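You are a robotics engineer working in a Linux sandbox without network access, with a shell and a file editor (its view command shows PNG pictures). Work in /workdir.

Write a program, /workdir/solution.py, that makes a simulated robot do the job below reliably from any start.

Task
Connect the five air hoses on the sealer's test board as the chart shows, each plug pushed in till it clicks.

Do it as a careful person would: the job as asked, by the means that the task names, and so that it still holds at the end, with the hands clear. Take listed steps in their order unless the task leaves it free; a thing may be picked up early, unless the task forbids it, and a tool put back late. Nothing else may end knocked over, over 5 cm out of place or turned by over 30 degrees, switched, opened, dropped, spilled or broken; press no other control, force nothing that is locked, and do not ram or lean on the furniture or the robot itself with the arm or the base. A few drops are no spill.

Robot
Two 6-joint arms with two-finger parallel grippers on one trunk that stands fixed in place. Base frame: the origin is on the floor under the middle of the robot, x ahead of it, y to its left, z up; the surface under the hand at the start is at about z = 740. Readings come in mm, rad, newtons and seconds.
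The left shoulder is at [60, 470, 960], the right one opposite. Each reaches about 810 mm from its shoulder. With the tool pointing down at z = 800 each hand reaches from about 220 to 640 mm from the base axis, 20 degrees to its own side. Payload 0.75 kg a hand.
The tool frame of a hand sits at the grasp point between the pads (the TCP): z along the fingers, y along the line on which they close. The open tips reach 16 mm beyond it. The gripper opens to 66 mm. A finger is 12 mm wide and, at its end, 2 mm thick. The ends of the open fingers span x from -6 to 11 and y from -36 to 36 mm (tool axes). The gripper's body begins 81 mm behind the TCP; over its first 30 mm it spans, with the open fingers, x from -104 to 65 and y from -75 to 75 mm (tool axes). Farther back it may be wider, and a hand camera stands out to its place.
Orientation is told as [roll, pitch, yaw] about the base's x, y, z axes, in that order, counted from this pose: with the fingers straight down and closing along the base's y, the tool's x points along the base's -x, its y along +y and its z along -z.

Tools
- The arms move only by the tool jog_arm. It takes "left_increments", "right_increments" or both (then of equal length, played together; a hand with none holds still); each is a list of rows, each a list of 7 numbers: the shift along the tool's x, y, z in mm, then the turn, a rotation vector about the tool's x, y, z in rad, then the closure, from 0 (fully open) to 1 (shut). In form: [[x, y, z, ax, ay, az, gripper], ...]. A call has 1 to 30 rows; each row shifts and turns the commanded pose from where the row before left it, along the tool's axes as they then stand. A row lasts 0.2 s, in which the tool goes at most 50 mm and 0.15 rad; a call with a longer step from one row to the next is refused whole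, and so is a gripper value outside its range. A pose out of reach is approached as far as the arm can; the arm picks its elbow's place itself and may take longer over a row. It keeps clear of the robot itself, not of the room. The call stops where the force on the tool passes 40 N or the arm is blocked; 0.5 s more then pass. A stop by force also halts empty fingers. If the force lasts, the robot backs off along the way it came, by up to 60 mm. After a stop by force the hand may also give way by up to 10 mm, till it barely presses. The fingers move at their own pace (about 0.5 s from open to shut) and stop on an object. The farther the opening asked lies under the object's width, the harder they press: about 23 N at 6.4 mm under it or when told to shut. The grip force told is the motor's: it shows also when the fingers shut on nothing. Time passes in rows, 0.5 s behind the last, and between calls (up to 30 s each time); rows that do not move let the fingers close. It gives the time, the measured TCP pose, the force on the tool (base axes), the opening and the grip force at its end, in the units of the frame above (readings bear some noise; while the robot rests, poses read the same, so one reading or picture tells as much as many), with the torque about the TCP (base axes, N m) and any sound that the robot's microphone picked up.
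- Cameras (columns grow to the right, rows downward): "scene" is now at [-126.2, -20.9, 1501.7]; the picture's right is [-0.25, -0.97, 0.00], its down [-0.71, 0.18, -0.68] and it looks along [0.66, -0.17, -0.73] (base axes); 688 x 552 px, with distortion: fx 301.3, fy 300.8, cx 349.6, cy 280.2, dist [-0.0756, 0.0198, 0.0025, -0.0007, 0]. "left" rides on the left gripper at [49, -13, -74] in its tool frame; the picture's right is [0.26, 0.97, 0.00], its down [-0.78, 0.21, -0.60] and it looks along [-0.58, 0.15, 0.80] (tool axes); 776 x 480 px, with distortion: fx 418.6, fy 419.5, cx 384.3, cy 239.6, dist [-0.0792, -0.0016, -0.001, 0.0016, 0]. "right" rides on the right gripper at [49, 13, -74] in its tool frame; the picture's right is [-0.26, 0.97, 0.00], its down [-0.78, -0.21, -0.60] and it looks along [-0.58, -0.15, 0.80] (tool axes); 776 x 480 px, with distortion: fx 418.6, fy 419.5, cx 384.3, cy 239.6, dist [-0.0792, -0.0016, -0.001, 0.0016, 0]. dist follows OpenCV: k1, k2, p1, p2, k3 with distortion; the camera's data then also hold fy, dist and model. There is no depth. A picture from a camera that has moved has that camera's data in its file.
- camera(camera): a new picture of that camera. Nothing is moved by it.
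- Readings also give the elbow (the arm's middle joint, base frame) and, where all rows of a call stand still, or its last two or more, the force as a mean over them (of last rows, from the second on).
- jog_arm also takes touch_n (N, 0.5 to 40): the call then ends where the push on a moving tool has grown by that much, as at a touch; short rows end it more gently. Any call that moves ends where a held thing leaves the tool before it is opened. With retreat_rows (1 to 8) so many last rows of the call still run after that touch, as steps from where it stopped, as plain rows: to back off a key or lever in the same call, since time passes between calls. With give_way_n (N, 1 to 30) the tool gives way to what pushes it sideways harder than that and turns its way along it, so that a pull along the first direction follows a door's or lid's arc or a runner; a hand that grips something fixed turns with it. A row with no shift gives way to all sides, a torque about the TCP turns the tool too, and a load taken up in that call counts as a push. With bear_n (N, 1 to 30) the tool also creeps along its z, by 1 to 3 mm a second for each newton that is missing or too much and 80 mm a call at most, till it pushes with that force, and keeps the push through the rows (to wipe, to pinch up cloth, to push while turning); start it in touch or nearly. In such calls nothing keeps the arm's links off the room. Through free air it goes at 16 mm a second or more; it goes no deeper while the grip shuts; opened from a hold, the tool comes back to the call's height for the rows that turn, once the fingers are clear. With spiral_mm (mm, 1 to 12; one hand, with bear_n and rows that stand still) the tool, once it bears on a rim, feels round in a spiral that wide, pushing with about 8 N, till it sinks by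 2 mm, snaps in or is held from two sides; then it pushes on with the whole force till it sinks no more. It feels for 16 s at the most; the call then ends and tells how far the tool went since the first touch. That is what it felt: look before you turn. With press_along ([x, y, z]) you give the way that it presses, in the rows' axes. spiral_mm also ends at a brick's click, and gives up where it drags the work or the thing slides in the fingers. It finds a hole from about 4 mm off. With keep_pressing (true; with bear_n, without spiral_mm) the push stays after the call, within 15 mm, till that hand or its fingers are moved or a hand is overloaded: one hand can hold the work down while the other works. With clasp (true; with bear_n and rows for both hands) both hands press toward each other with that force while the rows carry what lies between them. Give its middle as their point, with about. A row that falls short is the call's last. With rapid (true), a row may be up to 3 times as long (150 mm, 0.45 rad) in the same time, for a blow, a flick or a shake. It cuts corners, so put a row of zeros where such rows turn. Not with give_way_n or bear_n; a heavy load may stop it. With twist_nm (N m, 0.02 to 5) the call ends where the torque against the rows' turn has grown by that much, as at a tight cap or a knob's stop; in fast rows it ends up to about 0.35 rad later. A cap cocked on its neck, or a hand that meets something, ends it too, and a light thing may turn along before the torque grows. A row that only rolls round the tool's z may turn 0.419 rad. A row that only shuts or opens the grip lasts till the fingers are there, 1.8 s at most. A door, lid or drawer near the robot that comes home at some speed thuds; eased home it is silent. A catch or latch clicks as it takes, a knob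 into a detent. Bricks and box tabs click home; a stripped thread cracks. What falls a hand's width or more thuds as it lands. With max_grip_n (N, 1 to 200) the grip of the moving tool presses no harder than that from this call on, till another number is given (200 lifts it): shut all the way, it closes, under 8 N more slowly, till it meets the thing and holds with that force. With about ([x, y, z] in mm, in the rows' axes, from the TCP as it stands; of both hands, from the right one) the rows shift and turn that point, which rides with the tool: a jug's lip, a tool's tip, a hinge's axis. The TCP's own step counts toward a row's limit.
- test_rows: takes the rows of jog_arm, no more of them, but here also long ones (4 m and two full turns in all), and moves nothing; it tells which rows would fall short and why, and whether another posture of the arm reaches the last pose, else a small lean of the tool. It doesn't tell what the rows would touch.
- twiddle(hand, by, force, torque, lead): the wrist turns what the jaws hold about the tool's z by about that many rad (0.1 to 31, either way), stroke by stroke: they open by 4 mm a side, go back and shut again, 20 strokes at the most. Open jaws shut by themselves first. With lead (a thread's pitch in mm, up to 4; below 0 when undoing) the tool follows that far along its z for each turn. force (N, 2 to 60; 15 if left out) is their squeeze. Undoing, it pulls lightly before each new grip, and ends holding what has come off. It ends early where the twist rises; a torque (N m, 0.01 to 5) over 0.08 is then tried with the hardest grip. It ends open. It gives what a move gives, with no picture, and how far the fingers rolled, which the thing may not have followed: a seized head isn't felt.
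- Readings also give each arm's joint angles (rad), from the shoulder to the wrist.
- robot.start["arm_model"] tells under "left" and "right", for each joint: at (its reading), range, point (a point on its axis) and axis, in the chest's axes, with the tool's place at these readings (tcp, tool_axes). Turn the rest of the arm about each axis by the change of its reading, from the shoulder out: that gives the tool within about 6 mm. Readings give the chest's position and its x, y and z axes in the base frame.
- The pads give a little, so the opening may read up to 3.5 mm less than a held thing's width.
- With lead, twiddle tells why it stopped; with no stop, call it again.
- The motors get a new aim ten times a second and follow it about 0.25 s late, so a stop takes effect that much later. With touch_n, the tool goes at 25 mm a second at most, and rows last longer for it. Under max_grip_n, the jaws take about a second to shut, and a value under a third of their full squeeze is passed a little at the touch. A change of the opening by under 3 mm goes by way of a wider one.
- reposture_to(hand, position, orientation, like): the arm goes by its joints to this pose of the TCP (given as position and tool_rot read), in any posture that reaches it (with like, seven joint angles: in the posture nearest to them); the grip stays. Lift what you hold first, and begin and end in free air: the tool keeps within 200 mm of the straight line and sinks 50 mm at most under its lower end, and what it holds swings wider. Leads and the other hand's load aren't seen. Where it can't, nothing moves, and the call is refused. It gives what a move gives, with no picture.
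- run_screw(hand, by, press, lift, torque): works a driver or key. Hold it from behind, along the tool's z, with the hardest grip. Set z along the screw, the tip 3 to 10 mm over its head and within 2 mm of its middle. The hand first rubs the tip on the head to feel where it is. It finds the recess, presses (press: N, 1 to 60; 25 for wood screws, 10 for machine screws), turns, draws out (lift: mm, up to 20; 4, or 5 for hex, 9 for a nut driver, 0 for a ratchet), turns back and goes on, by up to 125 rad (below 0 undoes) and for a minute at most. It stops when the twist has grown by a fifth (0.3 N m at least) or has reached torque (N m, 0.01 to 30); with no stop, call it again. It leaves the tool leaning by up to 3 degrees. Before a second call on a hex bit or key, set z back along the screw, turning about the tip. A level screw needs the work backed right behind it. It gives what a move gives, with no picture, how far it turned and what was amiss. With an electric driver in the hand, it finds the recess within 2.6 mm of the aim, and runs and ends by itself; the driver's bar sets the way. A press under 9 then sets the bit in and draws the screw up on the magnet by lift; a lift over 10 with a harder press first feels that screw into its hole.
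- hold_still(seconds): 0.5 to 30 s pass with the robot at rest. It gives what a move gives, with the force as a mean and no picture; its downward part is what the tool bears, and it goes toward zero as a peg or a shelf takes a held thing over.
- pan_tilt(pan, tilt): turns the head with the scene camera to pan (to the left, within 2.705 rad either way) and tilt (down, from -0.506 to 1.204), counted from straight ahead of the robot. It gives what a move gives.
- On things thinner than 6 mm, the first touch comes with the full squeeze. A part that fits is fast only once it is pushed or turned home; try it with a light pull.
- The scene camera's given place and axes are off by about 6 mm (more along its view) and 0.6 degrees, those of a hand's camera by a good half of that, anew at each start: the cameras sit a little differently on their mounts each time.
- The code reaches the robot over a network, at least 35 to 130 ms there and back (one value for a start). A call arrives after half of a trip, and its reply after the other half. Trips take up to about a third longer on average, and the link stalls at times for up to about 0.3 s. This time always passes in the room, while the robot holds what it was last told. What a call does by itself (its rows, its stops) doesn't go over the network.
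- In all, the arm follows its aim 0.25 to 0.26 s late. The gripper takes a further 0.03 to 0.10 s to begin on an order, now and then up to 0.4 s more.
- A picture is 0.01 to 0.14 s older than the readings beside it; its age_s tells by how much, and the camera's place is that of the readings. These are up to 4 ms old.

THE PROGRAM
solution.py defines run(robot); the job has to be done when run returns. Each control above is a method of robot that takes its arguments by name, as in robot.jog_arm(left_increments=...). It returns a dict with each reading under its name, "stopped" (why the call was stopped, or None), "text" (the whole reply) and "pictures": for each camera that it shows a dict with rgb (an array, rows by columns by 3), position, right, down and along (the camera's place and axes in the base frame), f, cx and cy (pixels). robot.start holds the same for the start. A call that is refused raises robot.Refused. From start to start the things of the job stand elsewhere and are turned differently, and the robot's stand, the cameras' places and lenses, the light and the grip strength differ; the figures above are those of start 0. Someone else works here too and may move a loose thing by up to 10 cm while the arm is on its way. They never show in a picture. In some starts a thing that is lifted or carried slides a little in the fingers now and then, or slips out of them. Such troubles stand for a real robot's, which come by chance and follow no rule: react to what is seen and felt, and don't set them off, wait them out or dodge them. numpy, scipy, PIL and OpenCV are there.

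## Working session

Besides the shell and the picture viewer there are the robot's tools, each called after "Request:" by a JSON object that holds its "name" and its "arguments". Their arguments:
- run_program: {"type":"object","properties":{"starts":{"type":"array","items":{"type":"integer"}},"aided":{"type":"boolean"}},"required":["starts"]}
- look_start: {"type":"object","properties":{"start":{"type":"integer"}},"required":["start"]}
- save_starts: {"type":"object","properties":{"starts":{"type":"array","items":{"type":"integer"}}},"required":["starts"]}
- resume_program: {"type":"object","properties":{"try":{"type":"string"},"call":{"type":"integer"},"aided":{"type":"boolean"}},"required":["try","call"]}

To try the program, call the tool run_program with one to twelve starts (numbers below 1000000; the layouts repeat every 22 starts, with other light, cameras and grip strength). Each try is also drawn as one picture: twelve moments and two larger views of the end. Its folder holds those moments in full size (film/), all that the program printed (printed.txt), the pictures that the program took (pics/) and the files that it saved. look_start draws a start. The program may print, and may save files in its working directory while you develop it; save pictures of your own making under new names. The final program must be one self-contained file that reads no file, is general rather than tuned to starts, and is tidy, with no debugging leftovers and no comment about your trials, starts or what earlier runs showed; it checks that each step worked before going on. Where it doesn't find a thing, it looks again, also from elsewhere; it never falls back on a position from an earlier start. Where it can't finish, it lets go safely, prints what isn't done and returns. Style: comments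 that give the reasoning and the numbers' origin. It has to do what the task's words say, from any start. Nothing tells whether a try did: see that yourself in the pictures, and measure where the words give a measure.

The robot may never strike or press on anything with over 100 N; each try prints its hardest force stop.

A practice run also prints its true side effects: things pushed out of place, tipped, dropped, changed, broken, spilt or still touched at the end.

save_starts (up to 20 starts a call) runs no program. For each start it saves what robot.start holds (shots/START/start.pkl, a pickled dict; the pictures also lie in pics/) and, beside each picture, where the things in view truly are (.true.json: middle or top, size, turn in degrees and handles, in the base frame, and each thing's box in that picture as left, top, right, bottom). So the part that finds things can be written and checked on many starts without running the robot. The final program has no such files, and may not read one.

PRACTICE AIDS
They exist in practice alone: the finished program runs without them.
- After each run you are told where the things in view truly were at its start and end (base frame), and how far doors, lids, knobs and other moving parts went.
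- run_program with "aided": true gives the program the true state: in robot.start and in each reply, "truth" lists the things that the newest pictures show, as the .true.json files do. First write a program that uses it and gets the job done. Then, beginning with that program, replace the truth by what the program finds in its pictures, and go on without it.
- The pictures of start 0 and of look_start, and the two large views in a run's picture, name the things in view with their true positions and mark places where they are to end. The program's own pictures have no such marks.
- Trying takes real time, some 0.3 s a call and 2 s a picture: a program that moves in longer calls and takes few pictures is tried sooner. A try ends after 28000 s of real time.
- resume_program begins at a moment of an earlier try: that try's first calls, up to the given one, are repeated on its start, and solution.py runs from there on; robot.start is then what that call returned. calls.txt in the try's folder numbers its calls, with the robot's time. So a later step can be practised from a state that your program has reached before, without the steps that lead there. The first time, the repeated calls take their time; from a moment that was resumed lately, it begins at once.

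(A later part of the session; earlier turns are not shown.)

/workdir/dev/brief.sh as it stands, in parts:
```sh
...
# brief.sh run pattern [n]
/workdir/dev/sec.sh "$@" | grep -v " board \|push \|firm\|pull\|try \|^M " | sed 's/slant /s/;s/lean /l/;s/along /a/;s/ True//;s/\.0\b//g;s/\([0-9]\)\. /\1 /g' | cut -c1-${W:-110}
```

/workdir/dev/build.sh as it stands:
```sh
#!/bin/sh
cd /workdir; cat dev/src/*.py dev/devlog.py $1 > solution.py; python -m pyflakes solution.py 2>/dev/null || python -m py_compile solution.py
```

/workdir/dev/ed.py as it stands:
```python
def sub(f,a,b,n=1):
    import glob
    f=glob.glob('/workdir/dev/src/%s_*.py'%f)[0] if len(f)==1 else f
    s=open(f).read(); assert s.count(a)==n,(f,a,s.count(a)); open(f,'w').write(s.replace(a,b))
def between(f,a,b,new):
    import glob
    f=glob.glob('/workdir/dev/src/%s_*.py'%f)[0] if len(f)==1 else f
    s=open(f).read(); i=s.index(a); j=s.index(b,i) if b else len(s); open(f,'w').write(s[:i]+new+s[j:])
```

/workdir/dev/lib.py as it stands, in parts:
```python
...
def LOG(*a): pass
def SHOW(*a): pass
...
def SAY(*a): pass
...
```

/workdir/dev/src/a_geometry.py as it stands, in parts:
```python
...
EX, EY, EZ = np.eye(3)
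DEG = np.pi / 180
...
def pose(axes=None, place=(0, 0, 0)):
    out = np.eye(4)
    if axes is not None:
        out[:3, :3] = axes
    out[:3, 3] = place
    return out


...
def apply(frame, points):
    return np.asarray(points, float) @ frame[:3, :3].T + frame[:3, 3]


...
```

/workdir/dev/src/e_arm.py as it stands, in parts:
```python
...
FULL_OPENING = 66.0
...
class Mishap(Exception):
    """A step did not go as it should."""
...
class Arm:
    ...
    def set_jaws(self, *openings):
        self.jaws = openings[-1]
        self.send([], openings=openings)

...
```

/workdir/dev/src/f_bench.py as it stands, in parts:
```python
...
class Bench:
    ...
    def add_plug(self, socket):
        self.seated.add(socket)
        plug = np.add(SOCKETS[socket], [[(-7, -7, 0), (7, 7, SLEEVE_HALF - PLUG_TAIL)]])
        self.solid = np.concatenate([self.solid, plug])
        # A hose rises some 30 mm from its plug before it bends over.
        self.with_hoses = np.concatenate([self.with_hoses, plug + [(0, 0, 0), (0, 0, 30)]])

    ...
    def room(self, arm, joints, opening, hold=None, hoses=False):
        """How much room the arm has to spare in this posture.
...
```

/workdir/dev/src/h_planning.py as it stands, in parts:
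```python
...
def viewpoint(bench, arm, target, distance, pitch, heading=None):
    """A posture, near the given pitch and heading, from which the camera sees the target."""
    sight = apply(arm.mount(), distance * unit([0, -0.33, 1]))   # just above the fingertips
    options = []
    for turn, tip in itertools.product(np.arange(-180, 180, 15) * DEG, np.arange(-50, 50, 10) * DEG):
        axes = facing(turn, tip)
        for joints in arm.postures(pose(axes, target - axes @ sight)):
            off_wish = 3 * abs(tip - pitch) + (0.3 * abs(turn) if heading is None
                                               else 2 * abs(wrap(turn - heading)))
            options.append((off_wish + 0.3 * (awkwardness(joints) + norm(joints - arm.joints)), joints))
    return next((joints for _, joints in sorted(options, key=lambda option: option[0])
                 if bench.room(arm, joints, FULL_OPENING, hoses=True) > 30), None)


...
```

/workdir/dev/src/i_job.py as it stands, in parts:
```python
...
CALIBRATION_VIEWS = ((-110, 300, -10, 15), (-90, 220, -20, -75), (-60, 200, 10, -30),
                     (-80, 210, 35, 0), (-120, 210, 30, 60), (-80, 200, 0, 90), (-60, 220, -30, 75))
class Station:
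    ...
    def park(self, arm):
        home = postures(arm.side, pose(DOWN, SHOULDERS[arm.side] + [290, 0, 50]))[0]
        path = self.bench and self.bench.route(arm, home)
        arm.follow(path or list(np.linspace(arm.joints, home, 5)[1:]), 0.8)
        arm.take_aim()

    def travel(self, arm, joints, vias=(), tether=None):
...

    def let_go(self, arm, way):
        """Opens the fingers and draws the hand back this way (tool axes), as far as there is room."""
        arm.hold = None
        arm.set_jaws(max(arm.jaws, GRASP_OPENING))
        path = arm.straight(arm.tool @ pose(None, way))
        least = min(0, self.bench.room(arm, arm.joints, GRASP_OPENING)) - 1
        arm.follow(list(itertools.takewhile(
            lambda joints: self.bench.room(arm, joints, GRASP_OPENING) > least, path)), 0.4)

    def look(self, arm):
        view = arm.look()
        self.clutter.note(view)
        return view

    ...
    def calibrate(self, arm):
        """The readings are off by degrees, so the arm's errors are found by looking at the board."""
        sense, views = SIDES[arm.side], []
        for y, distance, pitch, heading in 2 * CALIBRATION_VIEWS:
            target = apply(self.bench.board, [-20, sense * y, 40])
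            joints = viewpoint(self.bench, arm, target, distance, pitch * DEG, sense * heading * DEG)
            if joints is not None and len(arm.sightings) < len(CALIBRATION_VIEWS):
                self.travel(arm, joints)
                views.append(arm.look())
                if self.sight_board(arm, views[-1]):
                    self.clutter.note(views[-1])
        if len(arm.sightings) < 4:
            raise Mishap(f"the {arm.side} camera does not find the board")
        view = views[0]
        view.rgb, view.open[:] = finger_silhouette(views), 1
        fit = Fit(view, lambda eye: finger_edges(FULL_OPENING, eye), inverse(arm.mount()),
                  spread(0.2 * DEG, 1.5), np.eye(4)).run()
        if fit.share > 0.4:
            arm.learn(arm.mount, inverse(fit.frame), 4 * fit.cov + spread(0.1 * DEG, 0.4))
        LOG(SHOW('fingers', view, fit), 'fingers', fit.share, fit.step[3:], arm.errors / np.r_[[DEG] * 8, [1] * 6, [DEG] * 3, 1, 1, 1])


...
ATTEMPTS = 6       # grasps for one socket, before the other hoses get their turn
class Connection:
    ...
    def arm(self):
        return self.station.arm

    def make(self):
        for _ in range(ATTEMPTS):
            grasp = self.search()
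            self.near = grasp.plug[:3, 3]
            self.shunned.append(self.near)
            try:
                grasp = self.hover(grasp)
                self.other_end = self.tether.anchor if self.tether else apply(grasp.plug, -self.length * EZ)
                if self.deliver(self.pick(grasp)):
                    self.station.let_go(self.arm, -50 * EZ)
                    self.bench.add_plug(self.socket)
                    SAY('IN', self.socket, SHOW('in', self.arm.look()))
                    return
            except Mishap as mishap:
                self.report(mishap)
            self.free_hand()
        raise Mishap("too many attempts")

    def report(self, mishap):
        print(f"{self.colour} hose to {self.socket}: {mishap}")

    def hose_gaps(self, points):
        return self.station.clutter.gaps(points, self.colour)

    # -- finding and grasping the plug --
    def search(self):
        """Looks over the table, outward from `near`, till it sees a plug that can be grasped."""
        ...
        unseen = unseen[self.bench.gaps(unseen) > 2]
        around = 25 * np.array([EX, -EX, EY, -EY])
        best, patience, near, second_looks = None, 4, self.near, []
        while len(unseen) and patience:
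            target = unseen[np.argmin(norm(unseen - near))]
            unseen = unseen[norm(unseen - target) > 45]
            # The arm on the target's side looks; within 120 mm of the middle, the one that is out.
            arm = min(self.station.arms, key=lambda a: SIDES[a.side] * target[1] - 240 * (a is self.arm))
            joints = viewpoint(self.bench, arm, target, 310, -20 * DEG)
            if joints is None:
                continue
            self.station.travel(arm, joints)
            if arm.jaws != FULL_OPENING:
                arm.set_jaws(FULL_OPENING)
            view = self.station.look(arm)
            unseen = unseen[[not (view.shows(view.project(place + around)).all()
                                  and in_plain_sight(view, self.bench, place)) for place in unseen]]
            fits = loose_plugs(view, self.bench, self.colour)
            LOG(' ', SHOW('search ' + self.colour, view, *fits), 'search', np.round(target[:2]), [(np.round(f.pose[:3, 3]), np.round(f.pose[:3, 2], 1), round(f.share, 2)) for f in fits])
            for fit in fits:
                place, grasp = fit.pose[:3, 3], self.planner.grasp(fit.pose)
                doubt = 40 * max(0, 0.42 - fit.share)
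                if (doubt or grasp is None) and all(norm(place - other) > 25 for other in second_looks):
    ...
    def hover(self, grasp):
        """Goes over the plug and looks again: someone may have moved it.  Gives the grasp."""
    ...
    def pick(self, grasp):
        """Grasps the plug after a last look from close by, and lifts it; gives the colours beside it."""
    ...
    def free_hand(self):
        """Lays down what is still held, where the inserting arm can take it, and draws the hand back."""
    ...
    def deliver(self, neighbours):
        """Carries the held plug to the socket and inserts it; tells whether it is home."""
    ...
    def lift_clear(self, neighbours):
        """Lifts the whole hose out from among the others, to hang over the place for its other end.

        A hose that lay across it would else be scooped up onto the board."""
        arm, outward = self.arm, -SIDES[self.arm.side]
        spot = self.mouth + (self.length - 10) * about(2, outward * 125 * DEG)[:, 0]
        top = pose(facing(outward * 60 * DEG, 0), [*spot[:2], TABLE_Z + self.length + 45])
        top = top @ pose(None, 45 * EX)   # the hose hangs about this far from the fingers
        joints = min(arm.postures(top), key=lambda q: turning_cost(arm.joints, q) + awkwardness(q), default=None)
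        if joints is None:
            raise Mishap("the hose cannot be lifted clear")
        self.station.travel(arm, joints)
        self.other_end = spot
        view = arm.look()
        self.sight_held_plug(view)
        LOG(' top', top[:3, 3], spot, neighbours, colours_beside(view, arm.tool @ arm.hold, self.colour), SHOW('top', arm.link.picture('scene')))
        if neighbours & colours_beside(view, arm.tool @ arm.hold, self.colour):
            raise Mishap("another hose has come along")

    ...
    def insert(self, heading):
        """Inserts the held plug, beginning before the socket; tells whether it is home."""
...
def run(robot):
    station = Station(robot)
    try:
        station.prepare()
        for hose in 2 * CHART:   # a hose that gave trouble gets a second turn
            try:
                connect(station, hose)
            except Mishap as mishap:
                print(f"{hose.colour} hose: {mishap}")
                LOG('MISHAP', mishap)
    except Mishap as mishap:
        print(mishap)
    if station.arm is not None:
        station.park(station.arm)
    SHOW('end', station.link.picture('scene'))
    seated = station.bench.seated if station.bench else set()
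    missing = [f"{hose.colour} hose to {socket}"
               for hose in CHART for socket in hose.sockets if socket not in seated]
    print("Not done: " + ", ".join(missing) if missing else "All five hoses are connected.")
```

```bash
cd /workdir; cat dev/src/g_finding.py dev/src/c_shapes.py dev/src/a_geometry.py
```

```text
# ---------------------------------------------------------------------------
# Finding the board and the plugs.
# ---------------------------------------------------------------------------

BOARD_SHARE = 0.4   # a true fit finds over 45 % of the board's edges, a false one under 35 %
# Hues of the log colours; orange, the paddles' colour, is there to be told from red.
HUES = {"red": 1 * DEG, "orange": 31 * DEG, "yellow": 52 * DEG, "green": 140 * DEG,
        "blue": -153 * DEG}
# A plug lies flat, or rests on its tip and its sleeve's edge, or hangs from its hose.
DIPS = np.array([0, 19, 42]) * DEG
CELL = 1.5   # mm per cell of the table's map
MAP = np.stack(np.meshgrid(np.arange(TABLE_FRONT - 15, 125, CELL),
                           np.arange(-TABLE_SIDE - 15, TABLE_SIDE + 15, CELL), 0, indexing="ij"),
               -1)[:, :, 0]


def find_board(view):
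    """The board's pose from a picture of the scene camera, or None."""
    def near(guess, turn, shift):
        cov = spread([0.006, 0.006, turn], [shift, shift, 6])
        return Fit(view, board_edges, inverse(view.frame) @ guess, cov).run(2)

    rough = max((near(pose(None, [x, y, TABLE_Z]), 4 * DEG, 35)
                 for x in (450, 550, 650) for y in range(-300, 301, 100)), key=lambda fit: fit.score)
    fit = near(view.frame @ rough.frame, DEG, 5)
    SHOW('scene', view, fit)
    if fit.share < BOARD_SHARE:
        return None
    found = view.frame @ fit.frame
    return pose(axes_from(EZ, found[:3, 0]), [*found[:2, 3], TABLE_Z])


def finger_silhouette(views):
    """What stays dark in all of a hand's pictures, as a picture: its fingers."""
    grey = np.sort([view.rgb.mean(2) for view in views], 0)[len(views) // 2:].mean(0)
    logs = (40 * np.log(grey + 1)).astype(np.uint8)
    level = np.exp(cv2.threshold(logs, 0, 255, cv2.THRESH_OTSU)[0] / 40)
    return np.dstack([200 * np.clip(grey / level, 0.9, 1.3)] * 3).astype(np.float32)


def log_colours(view, pixels):
    """Log colours against the picture's median, which is the grey of table or plate."""
    grey = np.median(view.rgb[::4, ::4][view.open[::4, ::4] > 0], 0)
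    return np.log(view.colours(pixels) / grey + 0.08)


def hues(logs):
    """The index in HUES of the hue nearest to log colours, and how vivid they are, from 0 to 1."""
    red, green, blue = np.moveaxis(logs, -1, 0)
    chroma = (2 * red - green - blue) / np.sqrt(6) + 1j * (green - blue) / np.sqrt(2)
    nearest = np.argmin([np.abs(wrap(np.angle(chroma) - hue)) for hue in HUES.values()], 0)
    return nearest, np.clip(np.abs(chroma) / 0.2 - 0.7, 0, 1)   # green, the palest, has 0.4 or more


def likeness(logs, colour):
    """How much log colours are like a hose's colour, from 0 to 1."""
    nearest, vivid = hues(logs)
    return 1 - vivid if colour == "black" else vivid * (nearest == list(HUES).index(colour))


def patches(logs, colour, width):
    """Where a map of log colours has this colour over so many cells' width."""
    return cv2.erode(np.uint8(likeness(logs, colour) > 0.7), np.ones((width, width))) > 0


class Clutter:
    """A map of where coloured hoses were last seen on the table."""

    def __init__(self, bench):
        self.bench = bench
        self.maps = {colour: np.zeros(MAP.shape[:2], bool) for colour in TINTS if colour != "black"}

    def note(self, view):
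        places = apply(self.bench.board, MAP + HOSE_RADIUS * EZ)
        pixels = view.project(places)
        logs = log_colours(view, pixels)
        seen = view.shows(pixels) & (unit(view.frame[:3, 3] - places)[..., 2] > 0.5)
        for colour, cells in self.maps.items():
            cells[seen] = patches(logs, colour, 2)[seen]

    def gaps(self, points, own_colour):
        """How far points are from the nearest hose of another colour, seen from above."""
        taken = np.any([cells for colour, cells in self.maps.items() if colour != own_colour], 0)
        distances = CELL * np.minimum(cv2.distanceTransform(np.uint8(~taken), cv2.DIST_L2, 5), FAR)
        cells = np.rint((apply(self.bench.to_board, points) - MAP[0, 0])[..., :2] / CELL).astype(int)
        return distances[tuple(np.moveaxis(np.clip(cells, 0, np.array(taken.shape) - 1), -1, 0))]


def colours_beside(view, plug, own_colour):
    """The colours of other hoses that show right beside a held plug, as thick as if they were as near."""
    grid = np.stack(np.meshgrid(0, np.arange(-20, 20, 0.5), np.arange(-50, 30, 0.5)), -1)[:, 0]
    pixels = view.project(apply(plug, grid))
    logs = log_colours(view, pixels) * view.shows(pixels)[..., None]
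    return {colour for colour in set(TINTS) - {"black", own_colour} if patches(logs, colour, 4).sum() > 15}


def sampler(plane):
    """Gives a function that reads a softened map a little way off each of its cells."""
    pad, (rows, columns) = 20, plane.shape
    soft = np.pad(cv2.GaussianBlur(plane.astype(np.float32), (0, 0), 0.8), pad, "edge")

    def mean(heading, alongs, acrosses=(0,)):
        steps = np.array(list(itertools.product(alongs, acrosses))) @ about(2, heading)[:2, :2].T
        return sum(soft[i:i + rows, j:j + columns]
                   for i, j in pad + np.rint(steps / CELL).astype(int)) / len(steps)
    return mean


def coloured_mark(like, heading):
    """A sleeve fills a strip 11 mm wide with its colour; a bare hose fills a third of it."""
    alongs = (-9, -3, 3, 9)
    return like(heading, alongs, (-4.5, -1.5, 1.5, 4.5)) - 1.4 * like(heading, alongs, (-12, 12)) - 0.2


def black_mark(bright, heading, scale):
    """A black sleeve is told by the steel at both its ends: the brightness steps up there
    along its axis, but not beside it.  This holds on the black plate as on the table."""
    sleeve = np.max([bright(heading, [scale * along], half) for along in (-8, 0, 8)
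                     for half in ((-4, -1.5), (1.5, 4))], 0)
    beside = {side: bright(heading, scale * np.array([-6, 0, 6]), [10.5 * side]) for side in (1, -1)}
    steps, own_steps = [], []
    for end in scale * np.array([(15.5, 18, 20), (-15.5, -18, -20)]):
        steps.append(np.tanh(bright(heading, end) - sleeve))
        around = np.max([bright(heading, end, [8 * side]) - beside[side] for side in beside], 0)
        own_steps.append(np.maximum(steps[-1] - np.maximum(around, 0), 0))
    outline = np.maximum(np.minimum(*beside.values()) - sleeve, 0)   # seen on the table alone
    return np.minimum(np.mean(own_steps, 0) + 0.5 * (np.min(own_steps, 0) + outline),
                      2.5 * np.min(steps, 0))


def sleeve_marks(view, board, colour):
    """Places and headings at which the picture, laid flat on the table, looks like a sleeve."""
    places = apply(board, MAP + SLEEVE_RADIUS * EZ)
    pixels = view.project(places)
    logs = log_colours(view, pixels)
    like, bright = sampler(likeness(logs, colour)), sampler(logs.min(2))
    headings = np.arange(16) * np.pi / 16
    if colour == "black":   # a tilted plug looks shorter or longer
        marks = np.array([np.max([black_mark(bright, heading, scale) for scale in (0.75, 1, 1.2)], 0)
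                          * like(heading, (-6, 0, 6)) for heading in headings])
    else:
        marks = np.array([coloured_mark(like, heading) for heading in headings])
    best = marks.max(0) * cv2.erode(view.shows(pixels).astype(np.uint8), np.ones((9, 9)))
    peaks = np.argwhere((best > 0.27) & (best == cv2.dilate(best, np.ones((13, 13)))))
    MARK([(places[tuple(c)], best[tuple(c)], headings[marks[(..., *c)].argmax()]) for c in peaks])
    return [(places[i, j], headings[marks[:, i, j].argmax()])
            for i, j in sorted(peaks, key=lambda cell: -best[tuple(cell)])]


def lying(place, heading):
    """The pose of a plug that lies flat; its x axis points up."""
    return pose(axes_from([np.cos(heading), np.sin(heading), 0], EZ), place)


def plug_surface(view, frame, first, last):
    """Log colours of a stretch of a plug's near side: rows along it, columns across."""
    eye, along = inverse(frame)[:3, 3], np.linspace(first, last, 9)
    angles = np.arctan2(eye[1], eye[0]) + np.linspace(-0.7, 0.7, 5)
    ring = np.c_[np.cos(angles), np.sin(angles), 0 * angles]
    points = np.multiply.outer(np.interp(along, *PLUG_PROFILE.T), ring) + np.outer(along, EZ)[:, None]
    return log_colours(view, view.pixels(apply(frame, points)))


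def fit_plug(view, colour, guess, cov, steel_tint=BRIGHTER):
    """Fits a plug near a pose in the base frame; `found` tells whether one is there."""
    fit = Fit(view, lambda eye: plug_edges(colour, steel_tint, eye), inverse(view.frame) @ guess, cov)
    fit.pose = view.frame @ fit.run().frame
    fit.striking = colour != "black" or looks_black(view, fit.frame)
    if colour == "black" and fit.support and fit.striking:   # on the black plate only its steel has edges
        along = fit.edges["at"][:, 2]
        steel = (norm(fit.edges["at"][:, :2]) + fit.edges["round"] < 5.5) & (along >= PLUG_TAIL)
        ends = [fit.agree[end].sum() / max(end.sum(), 12)
                for end in (steel & (along < 0), steel & (along > 0))]
        fit.share = max(fit.share, np.sqrt(np.prod(ends)))
    fit.found = fit.share > 0.25 and likeness(plug_surface(view, fit.frame, -9, 9), colour).mean() > 0.4
    return fit


def looks_black(view, frame):
    """Whether a fitted plug has an evenly dark sleeve between bright steel ends.

    True plugs step up by about 1 in log brightness and vary by under 0.06 along the sleeve."""
    ferrule, sleeve, stem = (plug_surface(view, frame, *stretch).mean(2)
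                             for stretch in ((-20.5, -14.5), (-9, 9), (15, 21.5)))
    return (ferrule.mean() > np.median(sleeve) + 0.45 and stem.mean() > np.median(sleeve) + 0.2
            and np.std(sleeve - sleeve.mean(0)) < 0.12)


def sense_evidence(view, colour, frame):
    """How much a fitted plug's tail looks like a tail: wide steel that ends early, then hose."""
    across = unit(np.cross(EZ, inverse(frame)[:3, 3]))

    def logs(acrosses, alongs):
        points = np.multiply.outer(acrosses, across)[:, None] + np.outer(alongs, EZ)
        return log_colours(view, view.pixels(apply(frame, points)))

    cone = np.arange(-18, -13)
    strips = logs(np.arange(-6, 7), np.arange(-28.5, -25)).mean(1) @ TINTS[colour]
    return (3 * (logs([-3.5, 3.5], cone) - logs([-6, 6], cone)).mean()
            + (strips[4:-4] - np.maximum(strips[:-8], strips[8:])).max()
            + 0.5 * (logs([-1, 0, 1], [22.5]) - logs([-1, 0, 1], [-23.5])).mean())


def settled(bench, eye, place, axis):
    """The pose of a plug that is seen at a place, slid along the line of sight till it rests."""
    axes = axes_from(axis, EZ)
    underside = np.array([[-3.5, 0, PLUG_TAIL], [-SLEEVE_RADIUS, 0, -SLEEVE_HALF],
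                          [-SLEEVE_RADIUS, 0, SLEEVE_HALF], [-STEM_RADIUS, 0, PLUG_TIP]]) @ axes.T
    places = eye + np.outer(np.arange(70, norm(place - eye) + 80), unit(place - eye))
    free = np.cumprod(bench.gaps(places) > 0) * np.all([bench.gaps(places + point) > -0.5
                                                        for point in underside], 0)
    return pose(axes, places[free > 0][-1] if free.any() else place)


def fit_loose_plug(view, bench, colour, guess, leeway):
    """Fits a plug in full view that may point either way, and may have its tail in the air."""
    eye = view.frame[:3, 3]
    rough = fit_plug(view, colour, guess, spread([0.15, 0.05, 0.001], [2, leeway, leeway])).pose
    # All axes in the plane of these two directions make the same line in the picture.
    sight = unit(rough[:3, 3] - eye)
    level = unit(rough[:3, 2] - sight * rough[2, 2] / min(sight[2], -0.1))
    sunk = unit(sight - (sight @ level) * level)
    fits = []
    for sense, dip in itertools.product((1, -1), DIPS):
        turn = np.arcsin(np.sin(dip) / max(-sunk[2], np.sin(dip), 0.1))
        guess = settled(bench, eye, rough[:3, 3], sense * np.cos(turn) * level + np.sin(turn) * sunk)
        fits.append(fit_plug(view, colour, guess, spread([0.04, 0.1, 0.001], [2.5, 1.2, 1.2])))
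    # The edges tell the dip, of which the flatter is likelier, but are unsure of the sense.
    fits = [max(same_sense, key=lambda fit: fit.score + 6 * fit.pose[2, 2])
            for same_sense in (fits[:len(DIPS)], fits[len(DIPS):])]
    fit = max(fits, key=lambda fit: fit.score + 9 * sense_evidence(view, colour, fit.frame))
    HOOK([fit])
    resting = settled(bench, eye, fit.pose[:3, 3], fit.pose[:3, 2])
    fit.pose = resting if resting[2, 3] > fit.pose[2, 3] + 2 else pose(resting[:3, :3], fit.pose[:3, 3])
    axis = np.outer(np.linspace(PLUG_TAIL, PLUG_TIP, 10), EZ)
    # Chance finds up to 35 % of the edges; a plug seen nearly end-on gives no sure pose.
    fit.found = (fit.found and fit.share > (0.35 if fit.striking else 0.48)
                 and abs(fit.pose[:3, 2] @ sight) < 0.88
                 and view.shows(view.project(apply(fit.pose, axis))).mean() > 0.75)
    return fit


def in_plain_sight(view, bench, place):
    """Whether the camera looks down steeply on a place, with no part of the board between."""
    sight = unit(view.frame[:3, 3] - place)
    return sight[2] > 0.6 and bench.gaps(place + np.outer(np.arange(4, 100, 4), sight)).min() > 2


def loose_plugs(view, bench, colour):
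    """The fits of the plugs of this colour that lie on the table or the board."""
    eye = view.frame[:3, 3]
    guesses = [settled(bench, eye, place, about(2, heading)[:, 0])
               for place, heading in sleeve_marks(view, bench.board, colour)[:40]
               if not bench.seated_along(eye, place)]
    guesses = [guess for guess in guesses if in_plain_sight(view, bench, guess[:3, 3])]
    low = [guess for guess in guesses if guess[2, 3] < TABLE_Z + 20]
    high = [guess for guess in guesses if guess[2, 3] >= TABLE_Z + 20]   # mostly labels and fittings
    fits = [fit_loose_plug(view, bench, colour, guess, 2.5) for guess in low[:4] + high[:2]]
    return [fit for fit in fits if fit.found]

# ---------------------------------------------------------------------------
# The things, measured by photogrammetry from the hand cameras.
# Board frame: origin on the table under the board's middle, x away from the
# robot, y to the left, z up.
# ---------------------------------------------------------------------------

PLATE = ((-97, -344, 0), (106.5, 344, 8))
BLOCKS = {  # low corner, high corner, colour against the plate
    "valve bank": ((-74.7, -104.8, 8), (-19.5, 104.8, 38), BRIGHTER),
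    "regulator": ((25.5, -55, 8), (80.3, 55, 44), BRIGHTER),
    "kicker": ((0.3, 150.2, 8), (55.4, 259.8, 44), BLUER),
    "gate": ((0.3, -259.8, 8), (55.4, -150.2, 44), BRIGHTER),
    "kicker paddle": ((-42, 300, 11), (43.5, 308.2, 40.6), REDDER),
    "gate paddle": ((-7, -308.2, 11), (62.7, -300, 40.6), REDDER),
}
SOCKETS = {  # the middle of each mouth
    "valve A": (-37, 80, 46), "valve B": (-37, 40, 46), "valve P": (-37, 0, 46),
    "valve C": (-37, -40, 46), "valve D": (-37, -80, 46), "regulator OUT": (63, -30, 52),
    "kicker UP": (38, 180, 52), "kicker DOWN": (38, 230, 52),
    "gate OPEN": (38, -180, 52), "gate SHUT": (38, -230, 52),
}
COLLAR_RADIUS, COLLAR_HEIGHT, MOUTH_RADIUS, SOCKET_HEIGHT = 6.9, 3.7, 3.95, 8.0
LABEL_AHEAD, LABEL_HALF = 25.0, (9.1, 10.05, 21.1)
GAUGE, GAUGE_RADIUS = np.array([53.0, 27, 55.9]), 19.1


def board_edges(eye):
    parts = [box_outline(*PLATE, eye, DARKER, 12, 1.0, 1.0),
             circle_edge(GAUGE, GAUGE_RADIUS, BRIGHTER, 32, 0.2)]
    for low, high, tint in BLOCKS.values():
        parts.append(box_outline(low, high, eye, tint, 6, 2.0, 0.6))
    for name, mouth in SOCKETS.items():
        mouth = np.array(mouth, float)
        half_width = LABEL_HALF[1 if name.startswith("valve") else 2]
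        parts += [cylinder_outline(mouth - COLLAR_HEIGHT * EZ, COLLAR_HEIGHT, COLLAR_RADIUS,
                                   eye, BLUER, 24),
                  circle_edge(mouth, MOUTH_RADIUS, -BLUER, 12),
                  rectangle_edge(mouth - [LABEL_AHEAD, 0, SOCKET_HEIGHT], LABEL_HALF[0] * EX,
                                 half_width * EY, BRIGHTER, 3.9)]
    edges = np.concatenate(parts)
    for low, high, _ in BLOCKS.values():
        edges = edges[~hidden_by_box(edges["at"], eye, np.add(low, 2.2), np.subtract(high, 2.2))]
    return edges


# Plug frame: origin in the sleeve's middle, z toward the steel stem's tip.
SLEEVE_RADIUS, SLEEVE_HALF = 7.0, 12.0
STEM_RADIUS, PLUG_TIP, PLUG_TAIL, HOSE_RADIUS = 2.9, 24.0, -22.0, 2.0
FERRULE = 4.9, 3.5   # the radii of the steel cone between sleeve and hose
PLUG_PROFILE = np.array([(-30.1, 0), (-30, HOSE_RADIUS), (-22.1, HOSE_RADIUS), (PLUG_TAIL, FERRULE[1]),
                         (-12.1, FERRULE[0]), (-SLEEVE_HALF, SLEEVE_RADIUS), (SLEEVE_HALF, SLEEVE_RADIUS),
                         (12.1, STEM_RADIUS), (22.5, STEM_RADIUS), (PLUG_TIP, 0)])
SEAT_DEPTH = PLUG_TIP - SLEEVE_HALF   # a plug is home when its sleeve meets the collar
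TINTS = {"black": DARKER, "blue": BLUER, "red": REDDER, "yellow": YELLOWER, "green": GREENER}


def plug_edges(colour, steel_tint, eye):
    across = unit(np.cross(EZ, eye))
    # The stem ends in a half ball.
    angles = np.linspace(-1.3, 1.3, 8)[:, None]
    out = np.cos(angles) * unit(np.cross(eye, across)) + np.sin(angles) * across
    neck = (PLUG_TIP - STEM_RADIUS) * EZ
    parts = [cylinder_sides(12.5 * EZ, neck, STEM_RADIUS, eye, steel_tint, 1.0, 0.2),
             edge_points(neck + STEM_RADIUS * out, unit(np.cross(out, eye)), out, steel_tint, slack=0.3),
             cylinder_sides(-23 * EZ, -29 * EZ, HOSE_RADIUS, eye, TINTS[colour], 1.0, 0.4)]
    parts += [line_edge(sign * FERRULE[0] * across - 12.5 * EZ, sign * FERRULE[1] * across + PLUG_TAIL * EZ,
                        sign * across, steel_tint, 1.0, slack=0.2) for sign in (1, -1)]
    # Of a circle where the steel ends, the half is seen that lies outermost in the picture.
    for z, radius, way in ((PLUG_TAIL, FERRULE[1], -1), (-SLEEVE_HALF, FERRULE[0], 1),
                           (SLEEVE_HALF, STEM_RADIUS, -1)):
        rim = circle_edge(z * EZ, radius, steel_tint if z == PLUG_TAIL else -TINTS[colour],
                          int(5 * radius), 0.2)
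        rim = rim[(rim["out"] @ eye > 0) != (way * (eye[2] - z) > 0)]
        rim["out"] += way * EZ
        parts.append(rim)
    # Its bevels and the sheen along its sides make the sleeve look a little smaller.
    half, radius = SLEEVE_HALF - 0.25, SLEEVE_RADIUS - (0.3 if colour == "black" else 0.13)
    edges = np.concatenate(parts + [cylinder_outline(-half * EZ, 2 * half, radius, eye, TINTS[colour], 40)])
    # Drop what the plug itself hides.
    rays = ((edges["at"] + edges["out"] * edges["round"][:, None])[:, None]
            + np.outer(np.arange(1.5, 25, 1.5), unit(eye)))
    return edges[np.all(norm(rays[..., :2]) > np.interp(rays[..., 2], *PLUG_PROFILE.T) - 0.5, 1)]


# Fingers, in the tool frame, for the finger on the +y side with the jaws shut.
FINGER_TIP = np.array([[8.7, 0, 16], [-1.5, 0, 16]])
FINGER_BACK = np.array([[10.2, 0, 12.4], [13.2, 18.6, -15]])
FINGER_INSIDE = np.array([[8.7, 0, 16], [17.6, 2.8, -15]])
FINGER_FRONT = np.array([[-1.5, 0, 16], [-17.8, 4.3, -30]])
FINGER_HULL = np.array([[8.1, 0, 16], [-1.9, 0, 16], [8.1, 2, 16], [-1.9, 2, 16],
                        [28, 5, -48], [-23, 5, -48], [22, 22, -34], [-18, 22, -34],
                        [28, 26, -48], [-23, 26, -48], [22, 6, -75], [-20, 6, -75],
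                        [22, 26, -75], [-20, 26, -75]])


def on_finger(points, sign, opening):
    return (points + opening / 2 * EY) * [1, sign, 1]


def finger_edges(opening, eye):
    """The camera sits off the middle: it sees the far finger's inside, the near one's back."""
    parts = []
    for sign in (1, -1):
        upper = FINGER_BACK if sign * eye[1] > 0 else FINGER_INSIDE
        for ends, out, spacing in ((FINGER_TIP, (0, -1, 1), 1.0), (upper, (1, 0, 1), 1.5),
                                   (FINGER_FRONT, (-1, -1, 0), 2.0)):
            parts.append(line_edge(*on_finger(ends, sign, opening), np.multiply(out, [1, sign, 1]),
                                   DARKER, spacing))
    return np.concatenate(parts)


def mask_fingers(view, mount, opening):
    """Marks what the fingers hide; `mount` is the camera's pose in the tool frame."""
    pairs = np.array(list(itertools.combinations(FINGER_HULL, 2)))
    filled = np.concatenate([pairs[:, 0] * s + pairs[:, 1] * (1 - s) for s in np.linspace(0, 1, 7)])
    for sign in (1, -1):
        seen = apply(inverse(mount), on_finger(filled, sign, opening))
        seen = seen[norm(seen[:, :2]) < 1.7 * seen[:, 2]]
        hull = cv2.convexHull(np.rint(view.pixels(seen)).astype(np.int32))
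        cv2.fillConvexPoly(view.open, hull, 0)
        cv2.polylines(view.open, [hull], True, 0, 7)

import itertools
from collections import namedtuple

import cv2
import numpy as np
from scipy.spatial.transform import Rotation

# ---------------------------------------------------------------------------
# Geometry.  Lengths are in mm, angles in rad; a pose is a 4 x 4 matrix.
# ---------------------------------------------------------------------------

EX, EY, EZ = np.eye(3)
DEG = np.pi / 180


def unit(v):
    v = np.asarray(v, float)
    return v / np.maximum(np.linalg.norm(v, axis=-1, keepdims=True), 1e-9)


def norm(v):
    return np.linalg.norm(v, axis=-1)


def rot(vector):
    return cv2.Rodrigues(np.asarray(vector, float))[0]


def rotvec(matrix):
    twice_sine = (matrix - matrix.T)[[2, 0, 1], [1, 2, 0]]
    return unit(twice_sine) * np.arctan2(norm(twice_sine), np.trace(matrix) - 1)


def wrap(angle):
    return (angle + np.pi) % (2 * np.pi) - np.pi


def pose(axes=None, place=(0, 0, 0)):
    out = np.eye(4)
    if axes is not None:
        out[:3, :3] = axes
    out[:3, 3] = place
    return out


def inverse(frame):
    return pose(frame[:3, :3].T, -frame[:3, :3].T @ frame[:3, 3])


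def apply(frame, points):
    return np.asarray(points, float) @ frame[:3, :3].T + frame[:3, 3]


def shifted(frame, by):
    return pose(frame[:3, :3], frame[:3, 3] + by)


def nudge(step):
    """The pose made of a rotation vector and a shift (six numbers)."""
    return pose(rot(step[:3]), step[3:])


def step_between(a, b):
    """The six numbers with which a @ nudge(step) gives b."""
    between = inverse(a) @ b
    return np.r_[rotvec(between[:3, :3]), between[:3, 3]]


def blend(a, b, share):
    return a @ nudge(share * step_between(a, b))


def axes_from(z, x_near):
    """Right-handed axes with this z, and x as near to x_near as may be."""
    z = unit(z)
    y = unit(np.cross(z, x_near))
    return np.column_stack([np.cross(y, z), y, z])


def spread(turn, shift):
    """Covariance of a nudge from its standard deviations."""
    return np.diag(np.r_[np.broadcast_to(turn, 3), np.broadcast_to(shift, 3)] ** 2.0)
```

```bash
cd /workdir; cp -r dev/src dev/src_bak2; cat > /tmp/e.py <<'EOF'
import sys; sys.path.insert(0,'/workdir/dev')
from ed import *
sub('i','''TABLE_Z + self.length + 45])
        top = top @ pose(None, 45 * EX)''','''TABLE_Z + self.length + 20])
        top = top @ pose(None, 80 * EX)''')
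between('i','    def make(self):','    def report(self','''    def make(self):
        if not any(self.attempt(self.search()) for _ in range(ATTEMPTS)):
            raise Mishap("too many attempts")
        try:
            self.station.let_go(self.arm, -50 * EZ)
        finally:
            self.bench.add_plug(self.socket)
        SAY('IN', self.socket, SHOW('in', self.arm.look()))

    def attempt(self, grasp):
        """Tells whether the plug is home; if it is not, the hand ends empty."""
        self.near = grasp.plug[:3, 3]
        self.shunned.append(self.near)
        try:
            grasp = self.hover(grasp)
            self.other_end = self.tether.anchor if self.tether else apply(grasp.plug, -self.length * EZ)
            if self.deliver(self.pick(grasp)):
                return True
        except Mishap as mishap:
            self.report(mishap)
        self.free_hand()
        return False

''')
sub('i','''            joints = viewpoint(self.bench, arm, target, 310, -20 * DEG)
            if joints is None:
                continue
            self.station.travel(arm, joints)
            if arm.jaws != FULL_OPENING:
                arm.set_jaws(FULL_OPENING)
''','''            if not self.station.aim_camera(arm, target, 310, -20 * DEG):
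                continue
''')
sub('i','''            joints = viewpoint(self.bench, arm, target, distance, pitch * DEG, sense * heading * DEG)
            if joints is not None and len(arm.sightings) < len(CALIBRATION_VIEWS):
                self.travel(arm, joints)
''','''            if (len(arm.sightings) < len(CALIBRATION_VIEWS)
                    and self.aim_camera(arm, target, distance, pitch * DEG, sense * heading * DEG)):
''')
sub('i','''    def let_go(self, arm, way):''','''    def aim_camera(self, arm, *wish):
        """Brings the open hand to a viewpoint; tells whether it got there."""
        try:
            self.travel(arm, viewpoint(self.bench, arm, *wish))
            if arm.jaws != FULL_OPENING:
                arm.set_jaws(FULL_OPENING)
        except Mishap as mishap:
            LOG('MISHAP view', mishap)
            return False
        return True

    def let_go(self, arm, way):''')
sub('h','''    return next((joints for _, joints in sorted(options, key=lambda option: option[0])
                 if bench.room(arm, joints, FULL_OPENING, hoses=True) > 30), None)
''','''    for _, joints in sorted(options, key=lambda option: option[0]):
        if bench.room(arm, joints, FULL_OPENING, hoses=True) > 30:
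            return joints
    raise Mishap("no viewpoint is within reach")
''')
sub('i','''    except Mishap as mishap:
        print(mishap)
    if station.arm is not None:
        station.park(station.arm)
''','''        station.park(station.arm)
    except Mishap as mishap:
        print(mishap)
''')
EOF
python /tmp/e.py; dev/build.sh; cat dev/brief.sh; grep -n "^def \|^LAY" dev/lib.py; tail -30 dev/src/i_job.py
```

```text
#!/bin/sh
# brief.sh run pattern [n]
/workdir/dev/sec.sh "$@" | grep -v " board \|push \|firm\|pull\|try \|^M " | sed 's/slant /s/;s/lean /l/;s/along /a/;s/ True//;s/\.0\b//g;s/\([0-9]\)\. /\1 /g' | cut -c1-${W:-110}
5:def rpypose(o,h): return pose(Rotation.from_euler('xyz',o[h+'_tool_rot']).as_matrix()@np.diag([-1.,1,-1]),o[h+'_position'])
6:def draw(view,*fits,mask=True):
18:def sheet(ims,cols,path='/workdir/tmp/a.png',sc=1):
24:def LOG(*a): pass
25:def SHOW(*a): pass
27:def HOOK(x): HK.append(x)
28:def loadpic(f):
30:def records(run):
37:def recview(r):
42:LAY={0:(532,-130),1:(482,-80),2:(532,-80),3:(482,20),4:(532,-80),5:(532,-80),6:(482,20),7:(482,70),8:(582,-130),9:(482,-30),10:(482,-30),11:(482,-130),12:(532,-30),13:(532,-130),14:(532,-80),15:(482,70),16:(482,-80),17:(532,-80),18:(482,-30),19:(532,-30),20:(582,-130),21:(482,-80)}
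43:def trueplugs(r,colour):
46:def crop(v,x,txt,f=None,size=130,gain=1.0):
50:def trueposes(r,colour):
58:def MARK(x): MK[:]=sorted(x,key=lambda m:-m[1])
60:def SAY(*a): pass
61:def fakearms(r):
69:def fakeconn(r,colour):
75:def hd(p): return int(np.arctan2(p[1,2],p[0,2])/DEG)

def connect(station, hose):
    near = apply(station.bench.board, [-200, 0, 0])
    for socket in hose.sockets:
        if socket not in station.bench.seated:
            LOG('==', hose.colour, socket, station.link.readings['time_s'])
            connection = Connection(station, hose, socket, near)
            connection.make()
            trailing = connection.other_end - connection.mouth
            near = connection.mouth + unit(trailing) * min(norm(trailing), hose.length - 40)


def run(robot):
    station = Station(robot)
    try:
        station.prepare()
        for hose in 2 * CHART:   # a hose that gave trouble gets a second turn
            try:
                connect(station, hose)
            except Mishap as mishap:
                print(f"{hose.colour} hose: {mishap}")
                LOG('MISHAP', mishap)
        station.park(station.arm)
    except Mishap as mishap:
        print(mishap)
    SHOW('end', station.link.picture('scene'))
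    seated = station.bench.seated if station.bench else set()
    missing = [f"{hose.colour} hose to {socket}"
               for hose in CHART for socket in hose.sockets if socket not in seated]
    print("Not done: " + ", ".join(missing) if missing else "All five hoses are connected.")
```

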